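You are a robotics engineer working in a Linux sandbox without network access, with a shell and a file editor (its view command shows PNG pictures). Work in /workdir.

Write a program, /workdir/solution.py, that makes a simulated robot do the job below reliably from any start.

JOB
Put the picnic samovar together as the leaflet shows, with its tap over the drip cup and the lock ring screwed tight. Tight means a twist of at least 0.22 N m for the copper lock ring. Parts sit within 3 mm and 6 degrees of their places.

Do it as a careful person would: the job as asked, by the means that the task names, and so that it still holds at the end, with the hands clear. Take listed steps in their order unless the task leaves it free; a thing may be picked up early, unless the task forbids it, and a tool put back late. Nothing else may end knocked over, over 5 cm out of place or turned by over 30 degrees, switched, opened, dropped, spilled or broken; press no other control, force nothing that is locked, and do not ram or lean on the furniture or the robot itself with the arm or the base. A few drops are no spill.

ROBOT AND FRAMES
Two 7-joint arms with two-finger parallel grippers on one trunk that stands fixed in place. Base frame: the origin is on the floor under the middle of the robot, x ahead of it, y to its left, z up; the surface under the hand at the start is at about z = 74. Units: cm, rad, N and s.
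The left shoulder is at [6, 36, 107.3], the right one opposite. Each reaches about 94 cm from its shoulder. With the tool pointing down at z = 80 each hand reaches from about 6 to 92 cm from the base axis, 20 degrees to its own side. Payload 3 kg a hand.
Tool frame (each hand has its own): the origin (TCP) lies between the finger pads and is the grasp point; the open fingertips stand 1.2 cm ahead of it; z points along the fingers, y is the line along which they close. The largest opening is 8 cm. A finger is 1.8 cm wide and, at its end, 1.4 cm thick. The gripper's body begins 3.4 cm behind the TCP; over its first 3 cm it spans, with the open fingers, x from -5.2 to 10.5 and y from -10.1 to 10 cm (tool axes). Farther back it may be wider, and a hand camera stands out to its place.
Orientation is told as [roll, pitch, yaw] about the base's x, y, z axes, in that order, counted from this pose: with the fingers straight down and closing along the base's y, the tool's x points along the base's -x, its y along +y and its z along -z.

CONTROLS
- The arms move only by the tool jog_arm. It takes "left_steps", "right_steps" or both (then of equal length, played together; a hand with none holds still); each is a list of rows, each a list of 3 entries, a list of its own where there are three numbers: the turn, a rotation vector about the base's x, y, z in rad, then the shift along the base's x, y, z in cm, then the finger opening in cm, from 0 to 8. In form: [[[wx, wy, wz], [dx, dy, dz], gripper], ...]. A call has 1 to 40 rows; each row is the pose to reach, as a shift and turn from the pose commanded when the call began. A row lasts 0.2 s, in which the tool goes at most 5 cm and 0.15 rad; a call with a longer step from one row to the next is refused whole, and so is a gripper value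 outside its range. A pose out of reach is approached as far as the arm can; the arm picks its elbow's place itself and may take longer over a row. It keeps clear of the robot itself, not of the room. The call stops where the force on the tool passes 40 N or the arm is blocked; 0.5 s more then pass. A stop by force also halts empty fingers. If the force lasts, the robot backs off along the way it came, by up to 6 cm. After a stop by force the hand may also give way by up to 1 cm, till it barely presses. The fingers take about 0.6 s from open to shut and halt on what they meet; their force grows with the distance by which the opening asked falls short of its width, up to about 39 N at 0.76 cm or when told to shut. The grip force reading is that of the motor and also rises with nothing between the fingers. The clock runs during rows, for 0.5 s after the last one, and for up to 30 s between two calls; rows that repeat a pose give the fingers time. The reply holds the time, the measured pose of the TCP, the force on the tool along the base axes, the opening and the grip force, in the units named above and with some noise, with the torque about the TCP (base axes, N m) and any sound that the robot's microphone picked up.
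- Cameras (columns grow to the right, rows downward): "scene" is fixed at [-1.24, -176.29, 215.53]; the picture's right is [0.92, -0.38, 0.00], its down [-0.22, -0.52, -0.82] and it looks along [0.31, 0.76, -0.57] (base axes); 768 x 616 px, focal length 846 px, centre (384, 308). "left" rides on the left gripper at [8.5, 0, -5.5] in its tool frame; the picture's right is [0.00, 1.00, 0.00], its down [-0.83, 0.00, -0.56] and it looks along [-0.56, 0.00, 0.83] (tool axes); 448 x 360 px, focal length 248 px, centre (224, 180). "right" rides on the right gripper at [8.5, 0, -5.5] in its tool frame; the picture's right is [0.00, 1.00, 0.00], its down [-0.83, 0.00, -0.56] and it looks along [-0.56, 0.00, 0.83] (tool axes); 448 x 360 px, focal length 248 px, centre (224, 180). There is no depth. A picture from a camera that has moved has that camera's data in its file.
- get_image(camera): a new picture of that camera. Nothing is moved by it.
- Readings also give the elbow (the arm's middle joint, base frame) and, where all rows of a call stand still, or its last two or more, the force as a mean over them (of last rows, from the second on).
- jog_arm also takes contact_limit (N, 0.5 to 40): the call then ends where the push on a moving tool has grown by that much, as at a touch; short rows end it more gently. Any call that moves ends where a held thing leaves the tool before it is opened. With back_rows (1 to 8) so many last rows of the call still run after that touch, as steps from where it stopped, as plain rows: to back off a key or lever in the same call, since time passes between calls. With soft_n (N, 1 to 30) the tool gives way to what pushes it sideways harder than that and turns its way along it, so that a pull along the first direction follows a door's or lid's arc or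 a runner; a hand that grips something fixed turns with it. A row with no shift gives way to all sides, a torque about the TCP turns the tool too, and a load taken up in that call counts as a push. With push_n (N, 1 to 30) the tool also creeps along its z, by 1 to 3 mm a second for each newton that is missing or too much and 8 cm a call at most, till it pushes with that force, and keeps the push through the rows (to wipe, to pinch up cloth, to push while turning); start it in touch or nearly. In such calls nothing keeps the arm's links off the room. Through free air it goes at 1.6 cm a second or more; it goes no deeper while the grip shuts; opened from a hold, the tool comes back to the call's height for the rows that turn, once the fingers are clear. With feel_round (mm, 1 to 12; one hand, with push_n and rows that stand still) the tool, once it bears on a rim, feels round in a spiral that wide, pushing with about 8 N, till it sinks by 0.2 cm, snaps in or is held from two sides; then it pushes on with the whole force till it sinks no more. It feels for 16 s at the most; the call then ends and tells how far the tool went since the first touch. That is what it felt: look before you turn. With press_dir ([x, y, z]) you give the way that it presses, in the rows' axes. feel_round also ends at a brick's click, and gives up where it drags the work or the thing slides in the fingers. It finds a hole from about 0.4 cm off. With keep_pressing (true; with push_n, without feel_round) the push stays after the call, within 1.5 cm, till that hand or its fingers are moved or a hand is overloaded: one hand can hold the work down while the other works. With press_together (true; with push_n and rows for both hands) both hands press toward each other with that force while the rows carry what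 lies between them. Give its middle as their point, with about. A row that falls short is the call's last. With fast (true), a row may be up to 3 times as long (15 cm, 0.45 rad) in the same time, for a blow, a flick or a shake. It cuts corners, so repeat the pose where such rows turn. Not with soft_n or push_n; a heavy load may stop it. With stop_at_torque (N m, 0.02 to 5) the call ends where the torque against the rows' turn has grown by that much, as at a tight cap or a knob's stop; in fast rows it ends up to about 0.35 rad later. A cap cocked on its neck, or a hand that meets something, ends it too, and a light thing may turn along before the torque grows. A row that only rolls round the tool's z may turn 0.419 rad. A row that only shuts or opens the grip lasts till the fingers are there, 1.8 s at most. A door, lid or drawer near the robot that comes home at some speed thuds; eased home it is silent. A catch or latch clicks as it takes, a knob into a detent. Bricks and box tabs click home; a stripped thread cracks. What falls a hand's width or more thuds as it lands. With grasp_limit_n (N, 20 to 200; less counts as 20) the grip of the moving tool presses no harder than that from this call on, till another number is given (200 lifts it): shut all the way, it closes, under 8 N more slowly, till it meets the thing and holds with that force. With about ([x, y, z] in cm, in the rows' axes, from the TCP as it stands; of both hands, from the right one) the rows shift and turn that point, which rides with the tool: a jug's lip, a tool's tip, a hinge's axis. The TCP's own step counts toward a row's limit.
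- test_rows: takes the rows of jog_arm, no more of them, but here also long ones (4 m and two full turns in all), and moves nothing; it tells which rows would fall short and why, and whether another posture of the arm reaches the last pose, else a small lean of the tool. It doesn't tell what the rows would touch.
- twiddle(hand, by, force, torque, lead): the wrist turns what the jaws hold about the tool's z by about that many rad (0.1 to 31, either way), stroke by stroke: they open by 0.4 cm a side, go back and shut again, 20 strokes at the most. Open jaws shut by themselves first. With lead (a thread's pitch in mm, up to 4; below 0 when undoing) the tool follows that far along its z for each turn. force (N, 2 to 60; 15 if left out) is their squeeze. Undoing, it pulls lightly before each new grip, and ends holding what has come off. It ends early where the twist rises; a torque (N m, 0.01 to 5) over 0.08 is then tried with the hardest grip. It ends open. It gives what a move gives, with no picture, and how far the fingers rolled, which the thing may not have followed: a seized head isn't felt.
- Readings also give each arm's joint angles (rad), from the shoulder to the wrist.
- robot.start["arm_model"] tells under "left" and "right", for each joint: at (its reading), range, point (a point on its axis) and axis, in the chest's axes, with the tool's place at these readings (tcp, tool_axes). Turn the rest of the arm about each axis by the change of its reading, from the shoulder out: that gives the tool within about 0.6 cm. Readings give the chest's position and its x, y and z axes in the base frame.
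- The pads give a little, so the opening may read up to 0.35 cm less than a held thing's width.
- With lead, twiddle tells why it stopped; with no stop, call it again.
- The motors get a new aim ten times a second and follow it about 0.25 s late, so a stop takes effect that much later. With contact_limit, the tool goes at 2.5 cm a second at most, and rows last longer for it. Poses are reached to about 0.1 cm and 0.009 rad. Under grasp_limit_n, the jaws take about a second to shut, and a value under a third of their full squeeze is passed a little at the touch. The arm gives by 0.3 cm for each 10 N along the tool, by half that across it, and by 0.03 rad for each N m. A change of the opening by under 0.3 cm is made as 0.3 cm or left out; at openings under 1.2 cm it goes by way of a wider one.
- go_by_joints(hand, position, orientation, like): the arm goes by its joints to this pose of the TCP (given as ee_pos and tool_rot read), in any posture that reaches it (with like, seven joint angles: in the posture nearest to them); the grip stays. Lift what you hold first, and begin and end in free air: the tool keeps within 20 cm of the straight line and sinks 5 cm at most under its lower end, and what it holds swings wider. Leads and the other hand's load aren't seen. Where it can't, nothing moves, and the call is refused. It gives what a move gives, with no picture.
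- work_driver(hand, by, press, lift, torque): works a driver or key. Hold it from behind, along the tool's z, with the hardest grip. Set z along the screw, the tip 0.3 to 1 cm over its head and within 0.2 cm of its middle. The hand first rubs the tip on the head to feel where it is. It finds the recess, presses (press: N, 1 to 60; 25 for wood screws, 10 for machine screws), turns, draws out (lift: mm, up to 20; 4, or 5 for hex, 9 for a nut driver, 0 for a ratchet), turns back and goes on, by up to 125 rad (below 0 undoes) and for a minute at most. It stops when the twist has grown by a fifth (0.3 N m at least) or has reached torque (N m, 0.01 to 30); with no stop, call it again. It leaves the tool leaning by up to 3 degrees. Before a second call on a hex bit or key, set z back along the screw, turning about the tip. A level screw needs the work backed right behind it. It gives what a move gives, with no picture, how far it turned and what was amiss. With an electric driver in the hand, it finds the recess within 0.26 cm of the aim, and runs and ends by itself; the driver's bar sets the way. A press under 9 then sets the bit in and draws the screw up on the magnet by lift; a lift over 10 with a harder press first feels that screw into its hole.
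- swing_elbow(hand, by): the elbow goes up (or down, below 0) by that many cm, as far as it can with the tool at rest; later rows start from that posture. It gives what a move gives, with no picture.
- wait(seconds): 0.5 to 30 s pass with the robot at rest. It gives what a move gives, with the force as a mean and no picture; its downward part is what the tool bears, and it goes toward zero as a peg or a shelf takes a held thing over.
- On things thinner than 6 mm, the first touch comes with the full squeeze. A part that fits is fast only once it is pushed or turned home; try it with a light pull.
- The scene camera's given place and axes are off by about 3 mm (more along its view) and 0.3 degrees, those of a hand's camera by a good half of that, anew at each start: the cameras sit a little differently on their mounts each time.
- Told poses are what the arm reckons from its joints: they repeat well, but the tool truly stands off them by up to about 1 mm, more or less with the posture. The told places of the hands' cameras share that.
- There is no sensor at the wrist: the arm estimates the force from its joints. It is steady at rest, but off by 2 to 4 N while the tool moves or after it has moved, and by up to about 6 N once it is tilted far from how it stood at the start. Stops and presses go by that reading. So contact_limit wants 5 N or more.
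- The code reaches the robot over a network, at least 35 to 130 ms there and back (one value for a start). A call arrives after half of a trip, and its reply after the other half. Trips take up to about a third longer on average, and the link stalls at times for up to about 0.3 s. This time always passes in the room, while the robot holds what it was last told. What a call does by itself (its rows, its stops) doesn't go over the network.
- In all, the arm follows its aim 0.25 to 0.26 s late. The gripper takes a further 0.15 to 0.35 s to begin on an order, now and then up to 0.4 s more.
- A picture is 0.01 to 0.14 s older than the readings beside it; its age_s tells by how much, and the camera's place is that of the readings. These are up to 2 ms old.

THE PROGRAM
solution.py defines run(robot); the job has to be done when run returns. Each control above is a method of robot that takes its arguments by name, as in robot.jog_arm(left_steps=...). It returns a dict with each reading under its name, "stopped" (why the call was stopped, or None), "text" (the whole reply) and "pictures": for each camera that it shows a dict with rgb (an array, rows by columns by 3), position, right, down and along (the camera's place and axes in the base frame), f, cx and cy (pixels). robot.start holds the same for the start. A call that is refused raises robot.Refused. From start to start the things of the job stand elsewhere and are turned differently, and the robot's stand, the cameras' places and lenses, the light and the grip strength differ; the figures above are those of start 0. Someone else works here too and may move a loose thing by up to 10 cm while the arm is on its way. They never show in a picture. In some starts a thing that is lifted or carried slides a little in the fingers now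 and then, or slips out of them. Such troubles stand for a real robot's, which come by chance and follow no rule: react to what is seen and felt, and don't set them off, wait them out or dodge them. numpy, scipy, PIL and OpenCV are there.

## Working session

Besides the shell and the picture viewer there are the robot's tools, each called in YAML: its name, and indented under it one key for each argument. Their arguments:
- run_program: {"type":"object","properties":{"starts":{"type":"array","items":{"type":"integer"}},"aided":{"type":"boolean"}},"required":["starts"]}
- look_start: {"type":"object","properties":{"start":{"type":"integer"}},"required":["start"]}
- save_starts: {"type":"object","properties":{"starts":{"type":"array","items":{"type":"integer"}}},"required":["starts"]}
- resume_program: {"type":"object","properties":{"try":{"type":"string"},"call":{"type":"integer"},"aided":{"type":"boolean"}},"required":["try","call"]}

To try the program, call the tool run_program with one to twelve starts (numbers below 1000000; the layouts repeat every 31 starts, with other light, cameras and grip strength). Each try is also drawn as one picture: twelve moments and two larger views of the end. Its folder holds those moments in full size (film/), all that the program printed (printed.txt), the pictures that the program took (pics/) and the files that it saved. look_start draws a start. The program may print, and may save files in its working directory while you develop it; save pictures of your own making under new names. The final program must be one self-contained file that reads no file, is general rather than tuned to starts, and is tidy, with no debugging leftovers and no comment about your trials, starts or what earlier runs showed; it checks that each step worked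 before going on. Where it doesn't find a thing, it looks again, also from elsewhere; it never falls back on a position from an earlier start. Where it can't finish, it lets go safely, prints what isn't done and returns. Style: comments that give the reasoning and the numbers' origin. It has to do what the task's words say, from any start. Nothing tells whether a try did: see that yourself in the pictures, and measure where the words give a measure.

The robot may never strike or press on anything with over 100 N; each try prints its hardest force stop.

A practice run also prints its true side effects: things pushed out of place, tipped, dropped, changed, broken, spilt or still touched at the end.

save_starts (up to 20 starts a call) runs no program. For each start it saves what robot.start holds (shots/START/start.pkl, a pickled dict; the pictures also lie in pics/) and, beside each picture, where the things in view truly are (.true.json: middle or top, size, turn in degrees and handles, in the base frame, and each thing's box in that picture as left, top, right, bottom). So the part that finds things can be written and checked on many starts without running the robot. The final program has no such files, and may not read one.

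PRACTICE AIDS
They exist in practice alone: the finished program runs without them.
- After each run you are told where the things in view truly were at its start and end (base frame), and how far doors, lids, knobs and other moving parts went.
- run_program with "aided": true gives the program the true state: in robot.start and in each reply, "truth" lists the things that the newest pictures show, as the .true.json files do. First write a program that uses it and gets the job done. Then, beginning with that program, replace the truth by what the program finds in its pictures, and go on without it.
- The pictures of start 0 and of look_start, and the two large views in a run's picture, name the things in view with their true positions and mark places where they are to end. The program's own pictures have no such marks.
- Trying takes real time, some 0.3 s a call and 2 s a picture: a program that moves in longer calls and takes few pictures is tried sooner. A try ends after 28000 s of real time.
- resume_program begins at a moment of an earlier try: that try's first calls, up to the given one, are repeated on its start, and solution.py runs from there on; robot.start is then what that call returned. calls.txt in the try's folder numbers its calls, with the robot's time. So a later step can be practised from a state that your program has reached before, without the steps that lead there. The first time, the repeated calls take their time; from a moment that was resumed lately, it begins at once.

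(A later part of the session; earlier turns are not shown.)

```bash
cd /workdir && ls && wc -l src/*.py dev/*.py && cat src/a_head.py src/b_geom.py
```

```text
dev
pics
runs
shots
solution.py
src
start0
    12 src/a_head.py
   302 src/b_geom.py
   121 src/c_parts.py
   377 src/d_sight.py
   125 src/e_arm.py
   352 src/f_table.py
   481 src/g_job.py
   101 dev/ba.py
    39 dev/calib_feat.py
  1549 dev/core.py
    31 dev/data.py
    31 dev/exp_lib.py
    29 dev/fitdims.py
    41 dev/lib0.py
    14 dev/mont.py
    46 dev/pads.py
    25 dev/rect.py
     7 dev/sh.py
  1638 dev/solution_keep.py
    21 dev/sv.py
     5 dev/t.py
    89 dev/tail.py
     8 dev/taside.py
    25 dev/tkey.py
    17 dev/tplan.py
    26 dev/tsearch.py
    17 dev/tstay.py
  5529 total
"""Assembles the picnic samovar (draft header)."""
import collections
import contextlib
import copy
import functools
import itertools

import cv2
import numpy as np
from scipy.ndimage import gaussian_filter
from scipy.spatial.transform import Rotation

# ---------------------------------------------------------------- frames

UP = np.array([0.0, 0.0, 1.0])
TOOL_DOWN = np.diag([-1.0, 1.0, -1.0])  # tool axes at roll = pitch = yaw = 0


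def frame(at=(0, 0, 0), axes=np.eye(3)):
    """A pose as a 4 x 4 matrix."""
    pose = np.eye(4)
    pose[:3, :3], pose[:3, 3] = axes, at
    return pose


def turn(vector):
    return Rotation.from_rotvec(vector).as_matrix()


def turn_vector(axes):
    return Rotation.from_matrix(axes).as_rotvec()


def upright(x, y, z, heading=0.0):
    return frame((x, y, z), turn(UP * heading))


def tool_at(at, yaw=0.0, pitch=0.0, roll=0.0):
    """A pose of the tool; a pitch below zero points the fingers ahead, away from the camera."""
    return frame(at, Rotation.from_euler("xyz", [roll, pitch, yaw]).as_matrix() @ TOOL_DOWN)


def shifted(pose, by):
    """The pose moved along the base axes."""
    return frame(pose[:3, 3] + by, pose[:3, :3])


def at_height(pose, z):
    return shifted(pose, UP * (z - pose[2, 3]))


def carry(pose, points):
    return np.asarray(points, float) @ pose[:3, :3].T + pose[:3, 3]


def inverse(pose):
    return frame(-pose[:3, 3] @ pose[:3, :3], pose[:3, :3].T)


def heading_of(pose):
    return np.arctan2(pose[1, 0] - pose[0, 1], pose[0, 0] + pose[1, 1])


def tilt_of(pose):
    return np.arccos(np.clip(pose[2, 2], -1, 1))


def wrap(angle):
    return (angle + np.pi) % (2 * np.pi) - np.pi


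def thinned(count, most):
    return np.linspace(0, count - 1, min(count, most)).astype(int)


def unit(vectors):
    return vectors / np.maximum(np.linalg.norm(vectors, axis=-1, keepdims=True), 1e-9)


# ---------------------------------------------------------------- solids

class Solid:
    """A flat outline, spun round z (as radius, height) or, with span, pulled along z.

    It tells the distance to its surface, for clearances and for what hides what, and the
    edges that it shows to a camera.
    """
    CELL = 0.025    # cm a cell of the distance table, a tenth of the thinnest wall
    BORDER = 1.0    # cm of table round the outline
    SPACING = 0.25  # cm between edge points, some four pixels in a close view
    CREASE = 0.5    # rad: a flatter corner shows as an edge only in profile

    def __init__(self, outline, span=None, pose=np.eye(4), colour=None):
        corners = np.array(outline, float)
        ahead = np.roll(corners, -1, 0)
        if (corners[:, 0] * ahead[:, 1] - corners[:, 1] * ahead[:, 0]).sum() < 0:
            corners = corners[::-1]
        self.corners, self.span, self.pose, self.colour = corners, span, pose, colour
        self.sides = np.roll(corners, -1, 0) - corners
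        self.normals = unit(self.sides[:, ::-1] * [1, -1])
        self.sharp = (self.normals * np.roll(self.normals, 1, 0)).sum(1) < np.cos(self.CREASE)
        low, high = corners.min(0), corners.max(0)
        if span is None:
            self.box = np.array([[-high[0], -high[0], low[1]], [high[0], high[0], high[1]]])
        else:
            self.box = np.array([[*low, span[0]], [*high, span[1]]])
        self.origin = low - self.BORDER
        self.table = None

    def _make_table(self):
        size = np.ceil((self.corners.max(0) + self.BORDER - self.origin) / self.CELL).astype(int)
        outlines = [self.corners]
        if self.span is None:  # with its mirror image, so that the axis is no surface
            outlines.append(self.corners * [-1, 1])
        inside = np.zeros(size[::-1], np.uint8)
        for outline in outlines:
            cv2.fillPoly(inside, [np.int32((outline - self.origin) / self.CELL * 16)], 1, shift=4)
        self.table = self.CELL * (cv2.distanceTransform(1 - inside, cv2.DIST_L2, 5)
                                  - cv2.distanceTransform(inside, cv2.DIST_L2, 5)).T

    def _distance(self, local):
        if self.table is None:
            self._make_table()
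        x, y, z = local[..., 0], local[..., 1], local[..., 2]
        a, b = (np.hypot(x, y), z) if self.span is None else (x, y)
        a, b = (a - self.origin[0]) / self.CELL + 0.5, (b - self.origin[1]) / self.CELL + 0.5
        i, j = np.clip(a, 0, self.table.shape[0] - 1), np.clip(b, 0, self.table.shape[1] - 1)
        gap = self.table[i.astype(int), j.astype(int)] + 0.7 * self.CELL * np.hypot(a - i, b - j)
        if self.span is not None:
            gap = np.maximum(gap, np.maximum(self.span[0] - z, z - self.span[1]))
        return gap

    def distance(self, points):
        """Signed distance of points in the part's frame, below zero inside."""
        return self._distance(carry(inverse(self.pose), points))

    def hides(self, points, eye):
        """Which of the points lie behind this solid, seen from the eye."""
        back = inverse(self.pose)
        start, eye = carry(back, points), carry(back, eye)
        way = unit(eye - start) + 1e-9
        limits = (self.box[:, None] - start) / way
        # The first 0.1 cm are skipped, as an edge point lies on its own solid.
        enter = np.maximum(limits.min(0).max(1), 0.1)
        leave = np.minimum(limits.max(0).min(1), np.linalg.norm(eye - start, axis=1))
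        hidden = np.zeros(len(start), bool)
        hit = np.flatnonzero(leave > enter)
        if len(hit):
            length = (leave - enter)[hit]
            steps = enter[hit, None] + length[:, None] * np.linspace(0, 1, int(length.max() / 0.15) + 3)
            along = start[hit, None] + steps[..., None] * way[hit, None]
            hidden[hit] = self._distance(along).min(1) < -0.05
        return hidden

    def _line(self, a, b, profile):
        count = max(1, int(round(np.linalg.norm(b - a) / self.SPACING)))
        points = a + (np.arange(count)[:, None] + 0.5) / count * (b - a)
        return points, np.tile(unit(b - a), (count, 1)), np.full(count, profile)

    def _spun_edges(self, eye):
        reach, bearing = max(np.hypot(*eye[:2]), 1e-6), np.arctan2(eye[1], eye[0])
        for k, (r, z) in enumerate(self.corners):
            if r > 0:
                count = max(12, int(2 * np.pi * r / self.SPACING))
                angle = np.arange(count) * 2 * np.pi / count
                out = reach * np.cos(angle - bearing) - r
                one, two = (n[0] * out + n[1] * (eye[2] - z) > 0 for n in self.normals[[k - 1, k]])
                keep = (one != two) | (one & self.sharp[k])
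                c, s = np.cos(angle[keep]), np.sin(angle[keep])
                yield np.c_[r * c, r * s, z + 0 * c], np.c_[-s, c, 0 * c], (one != two)[keep]
            # A cone's flank shows its profile where the line of sight grazes it.
            (nr, nz), (r2, z2) = self.normals[k], self.corners[k] + self.sides[k]
            if nr > 0.05 and abs(graze := (r - nz * (eye[2] - z) / nr) / reach) < 1:
                for angle in bearing + np.arccos(graze) * np.array([-1, 1]):
                    c, s = np.cos(angle), np.sin(angle)
                    yield self._line(np.array([r * c, r * s, z]), np.array([r2 * c, r2 * s, z2]), True)

    def _pulled_edges(self, eye):
        front = ((eye[:2] - self.corners) * self.normals).sum(1) > 0
        ends = (self.span[0], eye[2] < self.span[0]), (self.span[1], eye[2] > self.span[1])
        for k, corner in enumerate(self.corners):
            for z, seen in ends:
                if seen or front[k]:
                    yield self._line(np.r_[corner, z], np.r_[corner + self.sides[k], z], seen != front[k])
            if front[k] != front[k - 1] or (front[k] and self.sharp[k]):
                yield self._line(np.r_[corner, self.span[0]], np.r_[corner, self.span[1]], front[k] != front[k - 1])

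    def edges(self, eye):
        """Points, directions and in-profile flags of the edges that face the eye."""
        eye = carry(inverse(self.pose), eye)
        pieces = list(self._spun_edges(eye) if self.span is None else self._pulled_edges(eye))
        if not pieces:
            return np.zeros((0, 3)), np.zeros((0, 3)), np.zeros(0, bool)
        points, ways, profile = (np.concatenate(column) for column in zip(*pieces))
        return carry(self.pose, points), ways @ self.pose[:3, :3].T, profile

    @functools.cache
    def skin(self, spacing):
        """Points spread over the surface, with their outward normals."""
        points, normals = [], []
        for corner, side, normal in zip(self.corners, self.sides, self.normals):
            count = int(np.linalg.norm(side) / spacing) + 1
            for a, b in corner + np.arange(count)[:, None] / count * side:
                if self.span is None:
                    angle = np.linspace(0, 2 * np.pi, int(2 * np.pi * a / spacing) + 1, endpoint=False)
                    c, s = np.cos(angle), np.sin(angle)
                    points.append(np.c_[a * c, a * s, b + 0 * c])
                    normals.append(np.c_[normal[0] * c, normal[0] * s, normal[1] + 0 * c])
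                else:
                    z = np.linspace(*self.span, int((self.span[1] - self.span[0]) / spacing) + 2)
                    points.append(np.c_[a + 0 * z, b + 0 * z, z])
                    normals.append(np.tile([*normal, 0], (len(z), 1)))
        if self.span is not None:
            grid = np.array(list(itertools.product(
                *(np.arange(low + spacing / 2, high, spacing) for low, high in self.box.T[:2])))).reshape(-1, 2)
            for z, side in zip(self.span, (-1, 1)):
                face = np.c_[grid, np.full(len(grid), z)]
                points.append(face[self._distance(face) <= 1e-6])
                normals.append(np.tile(UP * side, (len(points[-1]), 1)))
        return carry(self.pose, np.concatenate(points)), np.concatenate(normals) @ self.pose[:3, :3].T


def spun(outline, colour, x=0.0):
    return Solid(outline, pose=frame((x, 0, 0)), colour=colour)


def block(x, y, z, colour=None):
    return Solid([(x[0], y[0]), (x[1], y[0]), (x[1], y[1]), (x[0], y[1])], z, colour=colour)


def slab(outline, x, colour=None):
    """An outline in (y, z), pulled along x."""
    return Solid(outline, x, frame(axes=np.roll(np.eye(3), 1, 0)), colour)


def tube(path, radius, colour):
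    """Round rods from point to point."""
    rods = []
    for a, b in zip(np.array(path[:-1], float), np.array(path[1:], float)):
        length = np.linalg.norm(b - a)
        axes = Rotation.align_vectors([b - a], [UP])[0].as_matrix()
        rods.append(Solid([(0, 0), (radius, 0), (radius, length), (0, length)], pose=frame(a, axes), colour=colour))
    return rods


def mirrored(half):
    """An outline from its half with y >= 0."""
    return half + [(x, -y) for x, y in half[::-1] if y > 0]


class Shape:
    """A rigid thing made of solids."""
    SIDE_STEP = (0.35, 0.2)  # rad; the outline hardly changes within half of that

    def __init__(self, *solids):
        self.solids = solids
        ends = np.concatenate([carry(s.pose, list(itertools.product(*s.box.T))) for s in solids])
        self.middle = (ends.min(0) + ends.max(0)) / 2
        self.radius, self.top = np.linalg.norm(ends - self.middle, axis=1).max(), ends[:, 2].max()
        self.round = all(s.span is None and np.allclose(s.pose, np.eye(4)) for s in solids)

    @staticmethod
    def joined(things):
        """One shape of several (shape, pose)."""
        solids = [(copy.copy(solid), pose) for shape, pose in things for solid in shape.solids]
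        for solid, pose in solids:
            solid.pose = pose @ solid.pose
        return Shape(*(solid for solid, _ in solids))

    def distance(self, points):
        return np.min([solid.distance(points) for solid in self.solids], 0)

    def hides(self, points, eye):
        way = unit(points - eye)
        grazing = np.linalg.norm(np.cross(way, self.middle - eye), axis=1) < self.radius
        hidden = np.zeros(len(points), bool)
        for solid in self.solids * bool(grazing.any()):
            rest = grazing & ~hidden
            hidden[rest] = solid.hides(points[rest], eye)
        return hidden

    def edges(self, eye):
        points, ways, profile = (np.concatenate(c) for c in zip(*(s.edges(eye) for s in self.solids)))
        seen = ~self.hides(points, eye)
        return points[seen], ways[seen], profile[seen]

    def side_of(self, eyes):
        """From which side each eye sees the shape, in steps of SIDE_STEP round it and up."""
        x, y, z = (eyes - self.middle).T
        return np.rint(np.c_[np.arctan2(y, x), np.arctan2(z, np.hypot(x, y))] / self.SIDE_STEP).astype(int)

    @functools.cache
    def outline_from(self, side):
        """A few of the edge points seen from that side, at the 35 cm of a view over the table."""
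        bearing, rise = np.multiply(side, self.SIDE_STEP)
        way = np.array([np.cos(bearing) * np.cos(rise), np.sin(bearing) * np.cos(rise), np.sin(rise)])
        points, ways, _ = self.edges(self.middle + 35 * way)
        every = int(self.radius / 2.5) + 1
        return points[::every], ways[::every]

    @functools.cache
    def sketch_from(self, side):
        """The same as one array, with an equal count of points from every side."""
        outline = np.array(self.outline_from(side))
        return outline[:, np.linspace(0, outline.shape[1] - 1, 64).astype(int)]

    @functools.cache
    def skin(self, spacing=0.5):
        """Points spread over the surface, their normals and their materials."""
        skins = [solid.skin(spacing) for solid in self.solids]
        colours = [s.colour for s, (points, _) in zip(self.solids, skins) for _ in points]
        return (*(np.concatenate(column) for column in zip(*skins)), np.array(colours))
```

```bash
cd /workdir && cat src/c_parts.py
```

```text
# ---------------------------------------------------------------- the parts
# Sizes were measured in close pictures. Each part's origin is on its axis, at its underside;
# x points away from the tap, and y to the side of the pot's spout.

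BRASS, COPPER, IRON, CHINA, WOOD, ENAMEL = range(6)

SHAPES = {
    "foot": Shape(
        Solid(mirrored([(6.06, 3.88), (5.76, 4.85), (5.24, 5.7), (4.42, 6.19), (3.44, 6.48), (-4.0, 6.46),
                        (-12.49, 4.48), (-13.41, 4.03), (-14.19, 3.13), (-14.47, 2.03)]), (0, 0.35), colour=BRASS),
        spun([(2.27, 0.35), (2.49, 0.35), (2.49, 0.75), (2.27, 0.75)], BRASS, x=-11.0),
        block((-4.05, -2.45), (-3.95, 3.95), (0.35, 2.3), BRASS),
        block((2.45, 4.05), (-3.95, 3.95), (0.35, 2.3), BRASS),
        block((-4.1, 4.1), (-4.0, 4.0), (2.3, 2.73), BRASS),
        spun([(0, 2.73), (3.39, 2.73), (3.39, 2.97), (2.34, 3.62), (3.1, 4.6), (3.2, 6.0), (2.74, 6.0), (2.76, 4.6),
              (0, 4.6)], BRASS)),
    "cup": Shape(
        spun([(0, 0), (1.95, 0), (2.03, 0.74), (2.77, 1.26), (2.85, 2.6), (2.58, 2.6), (2.51, 1.31), (1.79, 0.59),
              (0, 0.59)], BRASS)),
    "drawer": Shape(
        block((-2.12, -1.9), (0, 6.55), (0, 1.73), IRON), block((1.9, 2.12), (0, 6.55), (0, 1.73), IRON),
        block((-2.12, 2.12), (6.33, 6.55), (0, 1.73), IRON), block((-2.12, 2.12), (0, 6.55), (0, 0.25), IRON),
        block((-2.67, 2.67), (-0.26, 0), (0, 1.95), BRASS), block((-0.58, 0.58), (-2.78, -0.26), (0.14, 1.9), WOOD)),
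    "grate": Shape(
        spun([(0, 0), (2.6, 0), (2.6, 0.5), (0.56, 0.5), (0.56, 2.65), (0.42, 2.8), (0, 2.8)], IRON)),
    "tank": Shape(
        spun([(0, 0), (2.58, 0), (2.62, 0.7), (4.73, 2.56), (5.31, 3.56), (5.43, 7.05), (5.61, 9.63), (5.05, 11.2),
              (4.61, 11.2), (4.61, 4.0), (1.9, 3.0), (1.9, 15.8), (1.55, 15.8), (1.55, 3.0), (0, 3.0)], BRASS),
        spun([(0, 2.2), (0.98, 2.2), (0.98, 4.6), (0.65, 4.6), (0.58, 2.6), (0, 2.6)], BRASS, x=-8.51),
        *tube([(-5.0, 0, 3.39), (-7.6, 0, 3.39)], 0.5, BRASS),
        *tube([(-9.4, 0, 3.39), (-10.5, 0, 3.39), (-11.0, 0, 2.9), (-11.0, 0, 1.55)], 0.36, BRASS),
        *(rod for y in (-1, 1) for rod in tube([(-2.37, 7.8 * y, 9.62), (2.37, 7.8 * y, 9.62)], 0.63, WOOD)),
        *(rod for y in (-1, 1) for x in (-2.0, 2.0)
          for rod in tube([(x, 5.2 * y, 7.9), (x, 6.9 * y, 8.1), (x, 7.7 * y, 9.3)], 0.25, BRASS))),
    "key": Shape(
        spun([(0, 0), (0.5, 0), (0.5, 2.0), (0.74, 2.07), (0.41, 2.61), (0, 2.61)], BRASS),
        slab([(0.5, 2.55), (1.28, 3.61), (1.1, 4.57), (0, 5.18), (-1.1, 4.57), (-1.28, 3.61), (-0.5, 2.55)],
             (-0.24, 0.24), BRASS)),
    "lid": Shape(
        spun([(1.95, 0), (4.5, 0), (4.5, 0.5), (5.2, 0.5), (5.2, 0.77), (2.5, 1.48), (2.5, 2.6), (1.95, 2.6)], BRASS)),
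    "ring": Shape(
        spun([(1.94, 0), (2.77, 0), (2.77, 1.2), (1.94, 1.2)], COPPER)),
    "crown": Shape(
        spun([(2.0, 0), (2.33, 0), (2.29, 1.74), (2.88, 2.21), (2.9, 3.1), (2.43, 3.1), (2.2, 2.2), (1.73, 2.2),
              (1.75, 1.37), (2.0, 1.37)], BRASS)),
    "pot": Shape(
        spun([(0, 0), (2.08, 0), (2.13, 1.02), (3.37, 1.93), (3.69, 3.01), (3.47, 3.99), (2.22, 5.1), (2.2, 5.87),
              (1.82, 5.87), (1.82, 2.0), (0, 2.0)], CHINA),
        *tube([(0, 3.5, 2.63), (0, 4.95, 3.1), (0, 5.5, 4.7), (0, 6.25, 5.55)], 0.41, CHINA),
        *tube([(0, -3.1, 4.43), (0, -4.8, 4.82), (0, -5.68, 4.17), (0, -5.35, 2.75), (0, -3.5, 2.1)], 0.34, CHINA)),
    "cover": Shape(
        spun([(0, 0), (1.66, 0), (1.7, 0.6), (2.2, 0.6), (2.25, 0.89), (0.55, 1.5), (0, 1.5)], CHINA),
        spun([(0, 1.5), (0.5, 1.5), (0.67, 1.75), (0.68, 2.68), (0.4, 3.0), (0, 3.0)], BRASS)),
}
FOOT_BODY = Shape(*SHAPES["foot"].solids[2:])  # without the plate, on which a fallen part may lie
STAND = Shape(spun([(0.6, 0), (1.2, 0), (1.2, 1.2), (0.6, 1.2)], WOOD))  # holds the key upright on its tray
KEY_IN_FOOT_BODY = Shape(*SHAPES["foot"].solids[2:])  # without the plate, on which a fallen part may lie
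STAND = Shape(*SHAPES["key"].solids, *STAND.solids)
TRAY_HALF = np.array([15.5, 13.5])
TRAY = Shape(
    block((-15.2, 15.2), (-13.2, 13.2), (0, 0.6), ENAMEL),
    *(block(sorted((14.9 * x, 15.5 * x)), (-13.5, 13.5), (0, 1.4), ENAMEL) for x in (-1, 1)),
    *(block((-15.5, 15.5), sorted((12.9 * y, 13.5 * y)), (0, 1.4), ENAMEL) for y in (-1, 1)))

# on, seat: the part that it goes on, and where in that part's frame. entry: from where, counted from
# the seat, it slides in. hold: the grasp point. opening, width: of the fingers, round it and on it.
# closing: the tool's yaws against the part that suit its faces. alike: the turns that change nothing.
# cants: tips of the closing line. The key's bow has seven sides and rolls between level pads; tipped
# by the slope of a side, one pad lies on that side and the other on the corner opposite.
Part = collections.namedtuple("Part", "on seat entry hold opening width closing alike cants", defaults=[(0,)])
ANY, HALF, ONE = np.arange(24) * np.pi / 12, np.array([0, np.pi]), np.zeros(1)
# The foot's weight lies toward the cup's end, and would tip it round pads that close across it.
LENGTHWISE = ANY[np.abs(np.sin(ANY)) > 0.8]
PARTS = {  # in the leaflet's order
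    "foot": Part(None, None, UP * 0.3, (0, 0, 5.8), 8.0, 6.36, LENGTHWISE, ONE),
    "cup": Part("foot", (-10.98, 0, 0.4), UP * 0.35, (0, 0, 2.3), 7.6, 5.6, ANY, ANY),
    "drawer": Part("foot", (0, -4.05, 0.4), np.array([0, -7.2, 0]), (0, -1.75, 1.4), 3.5, 1.2, ONE + np.pi / 2, ONE),
    "grate": Part("foot", (0, 0, 4.6), UP * 1.4, (0, 0, 2.85), 2.3, 1.12, ANY, ANY),
    "tank": Part("foot", (0, 0, 5.2), UP * 0.8, (0, 0, 14.3), 6.5, 3.8, ANY, ONE),
    "key": Part("tank", (-8.51, 0, 2.6), UP * 2.0, (0, 0, 3.75), 4.5, 2.46, HALF, HALF, (-0.18, 0.18)),
    "lid": Part("tank", (0, 0, 10.7), UP * 5.1, (0, 0, 2.85), 7.5, 4.93, ANY, ANY),
    "ring": Part("tank", (0, 0, 13.9), UP * 1.9, (0, 0, 1.35), 7.5, 5.57, ANY, ANY),
    "crown": Part("tank", (0, 0, 14.5), UP * 1.3, (0, 0, 2.6), 7.6, 5.74, ANY, ANY),
    "pot": Part("crown", (0, 0, 2.2), UP * 0.9, (0, 0, 6.4), 6.4, 4.45, ANY, ONE),
    "cover": Part("pot", (0, 0, 5.2), UP * 0.6, (0, 0, 2.9), 3.5, 1.29, ANY, ANY),
}
# Where a part that has fallen over can be pinched: the point, the width there, and the yaw of the closing
# line against the part, which also turns the point; None where any yaw will do.
WAISTS = {
    "cup": [((0, 0, 2.0), 5.62, None)],
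    "drawer": [((-1.6, 0, 1.0), 1.18, np.pi / 2), ((1.5, 0, 0.9), 4.24, np.pi / 2), ((5.3, 0, 0.9), 4.24, np.pi / 2)],
    "grate": [((0, 0, 2.0), 1.12, None), ((0, 0, 0.25), 5.2, None)],
    "tank": [((0, 0, 14.5), 3.8, None)],
    "key": [((0, 0, 3.9), 2.46, 0)],
    "lid": [((0, 0, 2.1), 4.95, None), ((0, 3.57, 0.6), 3.25, None), ((0, -3.57, 0.6), 3.25, None)],
    "ring": [((0, 0, 0.6), 5.55, None)],
    "crown": [((0, 0, 2.6), 5.76, None)],
    "pot": [((0, 0, 5.6), 4.43, None), ((0, 0, 3.1), 7.36, None)],
    "cover": [((0, 0, 2.2), 1.32, None), ((0, 0, 0.75), 4.45, None)],
}
LOOKALIKES = ("cup", "ring", "crown")  # all round, 5.6 to 5.8 cm wide and of a warm colour
RING_TIGHT = 13.3  # the ring's height on the tank once it bears on the lid
RING_PITCH = 2.0   # mm a turn, right-handed
HANDLE, HANDLE_LENGTH = (0, 7.8, 9.62), 5.66  # the middle of the tank's left handle; its length between the pads

# The hand in the tool's frame, from the task's figures and from the other hand's pictures.
FINGER = Shape(slab([(0, 1.2), (1.4, 1.2), (1.4, -0.35), (2.6, -2.1), (2.6, -3.4), (1.3, -3.4), (1.6, -2.1),
                     (0.75, -0.6), (0, -0.6)], (-0.9, 0.9)))
PAD_EDGES = np.array([[(0.75, 0.3, 1.04), (0.75, 0.78, 1.04)], [(0.75, 1.025, 0.94), (0.75, 1.025, -0.52)],
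                      [(0.65, 0.775, -0.62), (-0.65, 0.775, -0.62)], [(-0.75, 0.25, -0.62), (-0.75, 0.68, -0.62)]])
PALM = Shape(
    block((-2.1, 2.1), (-10.3, 10.3), (-11.0, -3.4)), block((-5.2, -2.1), (-1.4, 1.4), (-8.0, -4.5)),
    block((7.9, 10.6), (-1.3, 1.3), (-8.1, -5.1)), block((2.1, 7.9), (-1.0, 1.0), (-10.0, -7.0)),
    spun([(0, -27.0), (6.0, -27.0), (4.4, -10.5), (0, -10.5)], None))


def fingers(tool, opening):
    """Both fingers, as (shape, pose)."""
    return [(FINGER, tool @ upright(0, 0, 0, half) @ frame((0, opening / 2, 0))) for half in (0, np.pi)]
```

```bash
cd /workdir && cat src/d_sight.py
```

```text
# ---------------------------------------------------------------- sight

CHANCE = 0.25  # the support that a wrong outline finds in clutter
TABLE_X, TABLE_Y = (48, 98), (-66, 66)  # as far as the hands can fetch a thing from


class View:
    """A picture of a hand's camera, made ready for matching outlines in it."""
    CONTRAST = 8.0  # grey levels a pixel at which an edge counts half; grain stays under 3

    def __init__(self, picture, tool, opening, mount=np.zeros(3)):
        axes = Rotation.from_matrix(np.c_[picture["right"], picture["down"], picture["along"]]).as_matrix()
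        self.pose = frame(picture["position"] + tool[:3, :3] @ mount, axes)
        self.eye, self.tool, self.f = self.pose[:3, 3], tool, picture["f"]
        self.centre = np.array([picture["cx"], picture["cy"]]) - 0.5  # pixel indices name a pixel's middle
        self.fingers, self.opening = fingers(tool, opening), opening
        self.rgb = cv2.GaussianBlur(np.asarray(picture["rgb"], np.float32), (0, 0), 0.7)
        self.size = np.array(self.rgb.shape[1::-1])
        self.gx, self.gy = (cv2.Sobel(self.rgb, cv2.CV_32F, *order) / 8 for order in ((1, 0), (0, 1)))
        self.fields = {}

    def project(self, points):
        """Pixels of the points, and whether they lie in the picture."""
        local = (points - self.eye) @ self.pose[:3, :3]
        pixels = local[..., :2] / np.maximum(local[..., 2:], 1e-3) * self.f + self.centre
        return pixels, (local[..., 2] > 3) & (pixels > 3).all(-1) & (pixels < self.size - 4).all(-1)

    def across(self, points, ways):
        """For edge points: their normals in the picture, how far they move along these for a cm
        along each base axis, and how little their edge is foreshortened."""
        local, ways = (points - self.eye) @ self.pose[:3, :3], ways @ self.pose[:3, :3]
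        ray = local[:, :2] / local[:, 2:]
        along = ways[:, :2] - ray * ways[:, 2:]
        normals = unit(along)[:, ::-1] * [1, -1]
        slopes = self.f * np.c_[normals, -(normals * ray).sum(1)] / local[:, 2:]
        return normals, slopes @ self.pose[:3, :3].T, np.minimum(np.linalg.norm(along, axis=1), 1)

    def sample(self, image, pixels):
        index = np.clip(np.rint(pixels), 0, self.size - 1).astype(int)
        return image[index[..., 1], index[..., 0]]

    def field(self, blur):
        """The picture's edges as complex numbers of twice their normal's angle, spread by blur pixels.

        An outline that lies on its edges scores 1 in it, and clutter cancels out."""
        if 0 not in self.fields:
            gx, gy = self.gx, self.gy
            twice = (gx * gx - gy * gy).sum(2) + 2j * (gx * gy).sum(2)
            strength, angle = np.abs(twice), np.angle(twice) / 2
            u, v = np.meshgrid(*(np.arange(n, dtype=np.float32) for n in self.size))
            beside = [cv2.remap(strength, u + side * np.cos(angle), v + side * np.sin(angle), cv2.INTER_LINEAR)
                      for side in (-1, 1)]
            self.fields[0] = (strength >= np.maximum(*beside)) * twice / (strength + self.CONTRAST ** 2)
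        if blur not in self.fields:
            wide = 2.5 * blur * gaussian_filter(self.fields[0], blur)  # 2.5 = sqrt(2 pi) restores a line's height
            self.fields[blur] = wide / np.maximum(np.abs(wide), 1)
        return self.fields[blur]

    def nearest_edges(self, pixels, normals, reach):
        """How many pixels along each normal the likeliest edge lies, and how clear it is (0 to 1)."""
        steps = np.arange(-reach - 0.5, reach + 0.75, 0.5)
        line = np.float32(pixels[:, None] + steps[:, None] * normals[:, None])
        gx, gy = (cv2.remap(g, line[..., 0], line[..., 1], cv2.INTER_CUBIC) for g in (self.gx, self.gy))
        nx, ny = normals[:, None, :1], normals[:, None, 1:]
        over, along = np.linalg.norm(gx * nx + gy * ny, axis=2), np.linalg.norm(gy * nx - gx * ny, axis=2)
        middle = over[:, 1:-1]
        peak = (middle >= over[:, :-2]) & (middle > over[:, 2:]) & (middle > 2 * along[:, 1:-1])
        merit = peak * np.sqrt(middle) * np.exp(-(steps[1:-1] / reach) ** 2)
        best = merit.argmax(1) + 1
        before, top, after = (over[np.arange(len(best)), best + k] for k in (-1, 0, 1))
        offsets = steps[best] + 0.25 * (before - after) / np.minimum(before - 2 * top + after, -1e-6)
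        found = merit.max(1) > 0
        return np.where(found, offsets, 0), found * top ** 2 / (top ** 2 + self.CONTRAST ** 2)

    def unhidden(self, points, others):
        """Which points are in the picture and behind neither a finger nor one of the other things."""
        seen = self.project(points)[1]
        for shape, pose in [*self.fingers, *others]:
            if seen.any():
                back = inverse(pose)
                seen[seen] = ~shape.hides(carry(back, points[seen]), carry(back, self.eye))
        return seen

    def colours(self):
        """For each material, how much each pixel looks like it (0 to 1)."""
        # The fingers are grey, so they show the light's and the camera's colour cast.
        spots = [(0.9, side * (self.opening / 2 + 1.1 + 0.7 * max(0, -0.4 - z)), z)
                 for side in (-1, 1) for z in np.linspace(-1.5, 1, 12)]
        grey = np.median(np.log(self.sample(self.rgb, self.project(carry(self.tool, spots))[0]) + 8), 0)
        r, g, b = np.moveaxis(np.log(self.rgb + 8) - grey + grey.mean(), 2, 0)
        light = np.maximum(np.maximum(r, g), b) - np.percentile(g, 75)

        def rise(value, low, high):
            return np.clip((value - low) / (high - low), 0, 1)

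        dark = rise(light, -1.2, -1.6)
        warm, red = rise(r - b, 0.45, 0.75), rise(r - g, 0.38, 0.55)
        return np.stack([
            np.maximum(warm * (1 - 0.6 * red), 0.5 * dark), warm * red,
            dark * rise(np.abs(r - b), 0.6, 0.3), np.maximum(rise(b - g, 0.15, 0.4), 0.3 * dark),
            rise(r - b, 0.3, 0.5) * rise(r - g, 0.1, 0.25), rise(b - r, -0.1, 0.03) * (1 - dark)])


Sighting = collections.namedtuple("Sighting", "pose support share length")
SCATTER = np.random.default_rng(0).normal(size=(2500, 6)) * np.linspace(0, 1.6, 2500)[:, None] ** 0.5


def doubled(normals):
    return (normals[:, 0] - 1j * normals[:, 1]) ** 2


def outline_in(view, shape, pose, others):
    """The edge points that the view should show, their directions, and the share that is in sight."""
    points, ways, _ = shape.edges(carry(inverse(pose), view.eye))
    seen = view.unhidden(carry(pose, points), others)
    return points[seen], ways[seen], seen.mean()


def fit(views, shape, expected, spread, others=(), about=None):
    """The pose near the expected one in which the shape's edges lie on the pictures' edges.

    spread: how far it may be off (1 sigma) along and round the axes of the frame `about`, which is
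    the base's at the shape's middle if left out. support: the part of the outline that met an edge.
    """
    about = frame(carry(expected, shape.middle)) if about is None else about
    spread, back = np.asarray(spread, float), inverse(about) @ expected

    def moved(change):
        return about @ frame(change[:3], turn(change[3:])) @ back

    def outlines(pose):
        found = [(view, *outline_in(view, shape, pose, others)) for view in views]
        return [entry for entry in found if len(entry[1]) >= 10]

    def settle(change, seen, reaches):
        for reach in reaches:
            pose = moved(change)
            normal, right, met, whole = np.diag(spread ** -2), -change / spread ** 2, 0, 0
            for view, points, ways, _ in seen:
                at = carry(pose, points)
                normals, slopes, length = view.across(at, ways @ pose[:3, :3].T)
                offsets, clear = view.nearest_edges(view.project(at)[0], normals, reach)
                weights = length * clear / (1 + (offsets / (0.3 * reach)) ** 2)
                jacobian = np.c_[slopes @ about[:3, :3],
                                 np.cross(at - carry(about, change[:3]), slopes) @ about[:3, :3]]
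                normal, right = normal + (jacobian.T * weights) @ jacobian, right + jacobian.T @ (weights * offsets)
                # Edges are found to about 0.6 pixels, and the shapes are true to about 0.03 cm.
                near = np.abs(offsets) < 0.6 + 0.03 * np.linalg.norm(slopes, axis=1)
                met, whole = met + (length * near * np.minimum(2 * clear, 1)).sum(), whole + length.sum()
            change = change + np.linalg.solve(normal, right)
        return met / whole, change

    seen = outlines(expected)
    if not seen:
        return Sighting(expected, 0.0, 0.0, 0)
    # Rims show two or three edges side by side, so scattered poses are rated first, to start on the right one.
    changes, rating = SCATTER * spread, -0.004 * (SCATTER ** 2).sum(1)
    turns = turn(changes[:, 3:]).transpose(0, 2, 1)
    for view, points, ways, _ in seen:
        some = thinned(len(points), 200)
        normals = view.across(carry(expected, points[some]), ways[some] @ expected[:3, :3].T)[0]
        pixels = view.project(carry(about, carry(back, points[some]) @ turns + changes[:, None, :3]))[0]
        rating = rating + (view.sample(view.field(2), pixels) * doubled(normals)).real.mean(1) / len(seen)
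    _, change = max((settle(changes[k], seen, (3, 2)) for k in np.argsort(-rating)[:4]), key=lambda pair: pair[0])
    seen = outlines(moved(change)) or seen
    support, change = settle(change, seen, (3, 2, 2, 2))
    return Sighting(moved(change), support, max(entry[3] for entry in seen), sum(len(entry[1]) for entry in seen))


def mount_error(view):
    """How far the camera truly sits from its told place (tool axes), by where it shows the dark pads."""
    ends = np.array([(PAD_EDGES + [0, view.opening / 2, 0]) * [1, side, 1] for side in (-1, 1)]).reshape(-1, 2, 3)
    points = carry(view.tool, np.linspace(ends[:, 0], ends[:, 1], 10).reshape(-1, 3))
    ways = np.tile(unit(ends[:, 1] - ends[:, 0]), (10, 1)) @ view.tool[:3, :3].T
    normals, slopes, _ = view.across(points, ways)
    shifts = 0.2 * SCATTER[:, :3]  # the task gives a good half of 3 mm
    pixels = view.project(points + shifts[:, None])[0]
    shift = shifts[(view.sample(view.field(1), pixels) * doubled(normals)).real.mean(1).argmax()]
    for reach in (3, 2, 2):
        offsets, clear = view.nearest_edges(view.project(points + shift)[0], normals, reach)
        weights = clear / (1 + (offsets / 0.8) ** 2)
        shift = shift + np.linalg.solve((slopes.T * weights) @ slopes + np.eye(3), slopes.T @ (weights * offsets))
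    return -shift @ view.tool[:3, :3]


def tint(view, shape, axes, places, free):
    """How well the colours suit the shape at each of the places; free masks what is known to be other things."""
    points, _, materials = shape.skin()
    some = thinned(len(points), 48)
    pixels, inside = view.project(places[:, None] + points[some] @ axes.T)
    u, v = np.moveaxis(np.clip(np.rint(pixels), 0, view.size - 1).astype(int), -1, 0)
    return np.where(inside & free[v, u], view.colours[materials[some], v, u], 0.2).mean(1)


def painted(view, things):
    """The pixels that the things cover, each solid taken as convex."""
    mask = np.zeros(view.size[::-1], np.uint8)
    for shape, pose in things:
        for solid in shape.solids * (shape is not TRAY):
            pixels, inside = view.project(carry(pose, solid.skin(0.7)[0]))
            if inside.any():
                cv2.fillConvexPoly(mask, cv2.convexHull(np.int32(np.clip(pixels + 0.5, -2000, 2000))), 1)
    return mask


def free_pixels(view, others):
    """The pixels that neither the fingers nor the other things account for."""
    return cv2.dilate(painted(view, [*view.fingers, *others]), np.ones((5, 5), np.uint8)) == 0


def coloured_pixels(view, shape, pose, free):
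    """How many of the pixels that the shape would cover have its colours, less a toll for each."""
    covered = (painted(view, [(shape, pose)]) > 0) & free
    return (view.colours[np.unique(shape.skin()[2])].max(0)[covered] - 0.3).sum()


def rate(view, shape, axes, places, step, free):
    """How much of the shape's outline lies on edges at each of the places, give or take half a step."""
    rating, sides = np.zeros(len(places)), shape.side_of((view.eye - places) @ axes)
    for side in np.unique(sides, axis=0):
        group = (sides == side).all(1)
        points, ways = (column @ axes.T for column in shape.outline_from(tuple(side)))
        normals, slopes, _ = view.across(points + places[group].mean(0), ways)
        blur = int(np.clip(round(0.6 * step * np.linalg.norm(slopes, axis=1).mean()), 1, 6))
        pixels, inside = view.project(places[group, None] + points)
        match = (view.sample(view.field(blur), pixels) * doubled(normals)).real - 0.1
        rating[group] = (match * (inside & view.sample(free, pixels))).sum(1)
    return rating


def table_grid(step, level):
    grid = np.stack(np.meshgrid(np.arange(*TABLE_X, step), np.arange(*TABLE_Y, step), [0.0]), -1).reshape(-1, 3)
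    return grid + UP * level(grid)[:, None]


def search(view, shape, rests, level, others):
    """Looks for the shape all over the table; gives the merit (0 to 1) and pose of the likeliest place.

    rests: poses in which it may lie on a plane at z = 0. level: the height of the ground at places.
    Colour picks out places cheaply, the outline rates them, and a fit settles the best of them.
    """
    step, free = max(0.4, 0.07 * shape.radius), free_pixels(view, others)
    grid = table_grid(step, level)
    grid = grid[view.project(grid)[1] & (np.linalg.norm(grid - view.eye, axis=1) < 60)]
    wanted = view.colours[np.unique(shape.skin()[2])].max(0) * free
    near = cv2.dilate(np.uint8(cv2.blur(np.float32(wanted), (3, 3)) > 0.4), np.ones((15, 15), np.uint8))
    tinted = []
    for rest in rests:
        places = grid + rest[:3, 3] - carry(rest, shape.middle) * [1, 1, 0]
        places = places[view.sample(near, view.project(places + rest[:3, :3] @ shape.middle)[0]) > 0]
        tinted.append((rest[:3, :3], places, tint(view, shape, rest[:3, :3], places, free)))
    least = max([0.25, *np.sort(np.concatenate([colour for _, _, colour in tinted]))[-30000:][:1]])
    rated = []
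    for axes, places, colour in tinted:
        places, colour = places[colour >= least], colour[colour >= least]
        rated += zip(rate(view, shape, axes, places, step, free) * np.sqrt(colour), places, itertools.repeat(axes))

    tried = []
    for _, place, axes in sorted(rated, key=lambda entry: -entry[0])[:400]:
        if len(tried) < 6 and not any(apart(shape, frame(place, axes), other) < 3 * step for other in tried):
            tried.append(frame(place, axes))
    if not tried:
        return 0.0, None

    def merit_of(seen):
        colour = tint(view, shape, seen.pose[:3, :3], seen.pose[None, :3, 3], free)[0]
        return seen.support * min(1, 0.55 + colour) * min(1, 0.4 + seen.share)

    best = max((fit([view], shape, pose, resting(shape, pose, step), others) for pose in tried),
               key=lambda seen: (merit_of(seen) - CHANCE) * seen.length)
    best = righted(view, shape, best, others)
    return merit_of(best), best.pose


def righted(view, shape, seen, others):
    """The sighting, or a better one at another heading.

    A round body fits at any heading; only its tap, spout or handles tell the true one. These are
    thin, so their colour is counted too: a cm2 of it like the 15 edge points round it.
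    """
    if shape.round:
        return seen
    place, free = seen.pose[:3, 3], free_pixels(view, others)
    turned = [turn(UP * angle) @ seen.pose[:3, :3] for angle in np.arange(0.2, 6.1, 0.05)]
    likeliest = max(turned, key=lambda axes: rate(view, shape, axes, place[None], 0.4, free)[0])
    rivals = [fit([view], shape, frame(place, axes), resting(shape, seen.pose, 0.4), others)
              for axes in (likeliest, turn(UP * np.pi) @ seen.pose[:3, :3])]
    worth = 15 * (np.linalg.norm(place - view.eye) / view.f) ** 2
    return max([seen, *(rival for rival in rivals if rival.support > 0.75 * seen.support)],
               key=lambda one: (one.support - CHANCE) * one.length + worth * coloured_pixels(view, shape, one.pose, free))


def stray_places(views, shape, level, others):
    """Places, the likeliest first, where the views show the shape's colours and no known thing."""
    grid, colour, count = table_grid(1.0, level) + UP * 0.35 * shape.radius, 0, 0
    for view in views:
        free = free_pixels(view, others)
        stray = view.colours[np.unique(shape.skin()[2])].max(0) * free
        pixels, inside = view.project(grid)
        seen = inside & view.sample(free, pixels) & (np.linalg.norm(grid - view.eye, axis=1) < 70)
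        # Blurred over a third of the shape's radius, which is 6 pixels a cm from a lookout.
        colour = colour + seen * np.sqrt(view.sample(gaussian_filter(stray, 2 * shape.radius), pixels))
        count = count + seen
    rating, places = colour / (count + 0.5), []
    for k in np.argsort(-rating)[:(rating > 0.2).sum()]:
        if all(np.linalg.norm(grid[k] - place) > 1.5 * shape.radius for place in places):
            places.append(grid[k])
    return places


def tumbled(views, shape, place, level, others):
    """A few poses in which the shape may lie near the place, turned in whatever way.

    Random poses each climb toward a better match of colour and edges, and the worse ones drop out round by round.
    """
    random, frees = np.random.default_rng(0), [free_pixels(view, others) for view in views]
    skin, _, materials = (column[thinned(len(column), 64)] for column in shape.skin())

    def rate_all(axes, middles, blur):
        def placed(points):
            return (points - shape.middle) @ axes.transpose(0, 2, 1) + middles[:, None]

        body = placed(skin)
        rating = -0.3 * len(views) * np.maximum(level(middles) - 0.3 - body[..., 2].min(1), 0)  # sunk in the ground
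        for view, free in zip(views, frees):
            pixels, inside = view.project(body)
            u, v = np.moveaxis(np.clip(np.rint(pixels), 0, view.size - 1).astype(int), -1, 0)
            rating += np.where(inside & free[v, u], view.colours[materials, v, u], 0.3).mean(1)
            eyes = ((view.eye - middles)[:, None] @ axes)[:, 0] + shape.middle
            sides, which = np.unique(shape.side_of(eyes), axis=0, return_inverse=True)
            points, ways = np.stack([shape.sketch_from(tuple(side)) for side in sides], 1)[:, which.ravel()]
            pixels, inside = view.project(placed(points))
            du, dv = np.moveaxis(unit(view.project(placed(points + 0.1 * ways))[0] - pixels), -1, 0)
            match = (view.sample(view.field(blur), pixels) * (dv + 1j * du) ** 2).real
            rating += 1.5 * np.where(inside & view.sample(free, pixels), match, 0.1).mean(1)
        return rating

    count = 600 if shape.round else 3000  # which puts a start within about 0.2 rad of any pose
    axes = Rotation.from_quat(random.normal(size=(count, 4))).as_matrix()
    middles = place + 0.2 * shape.radius * random.normal(size=(count, 3))
    for stride, blur, tries, keep in ((0.15, 6, 12, count // 4), (0.07, 4, 24, count // 12), (0.03, 2, 48, count)):
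        rating = rate_all(axes, middles, blur)
        for _ in range(tries):
            steps = stride * random.normal(size=(len(axes), 6)) * random.random((len(axes), 1))
            turned, moved = turn(2 * steps[:, 3:]) @ axes, middles + shape.radius * steps[:, :3]
            new = rate_all(turned, moved, blur)
            up = new > rating
            axes[up], middles[up], rating[up] = turned[up], moved[up], new[up]
        best = np.argsort(-rating)[:keep]
        axes, middles = axes[best], middles[best]
    poses = []
    for pose in (frame(middle - turned @ shape.middle, turned) for turned, middle in zip(axes, middles)):
        if len(poses) < 8 and all(apart(shape, pose, other) > 0.3 * shape.radius for other in poses):
            poses.append(pose)
    return poses


def resting(shape, pose, slide):
    """The spread of a thing that may have slid that far (cm) on a level ground."""
    return [slide, slide, 0.1, 1e-4, 1e-4, 1e-4 if shape.round and pose[2, 2] ** 2 > 0.99 else slide / shape.radius]


def apart(shape, one, two):
    """How far apart two poses put the shape: its middle's way plus its rim's."""
    angle = np.linalg.norm(one[:3, 2] - two[:3, 2] if shape.round else turn_vector(one[:3, :3] @ two[:3, :3].T))
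    return np.linalg.norm(carry(one, shape.middle) - carry(two, shape.middle)) + angle * shape.radius


def headings(shape, rest=np.eye(4), span=2 * np.pi):
    """The resting pose at headings so close that the shape's rim moves by about a step of the search."""
    if shape.round and rest[2, 2] ** 2 > 0.99:
        return [rest]
    count = int(span / max(0.4 / shape.radius, 0.09))
    return [upright(0, 0, 0, span * k / count) @ rest for k in range(count)]
```

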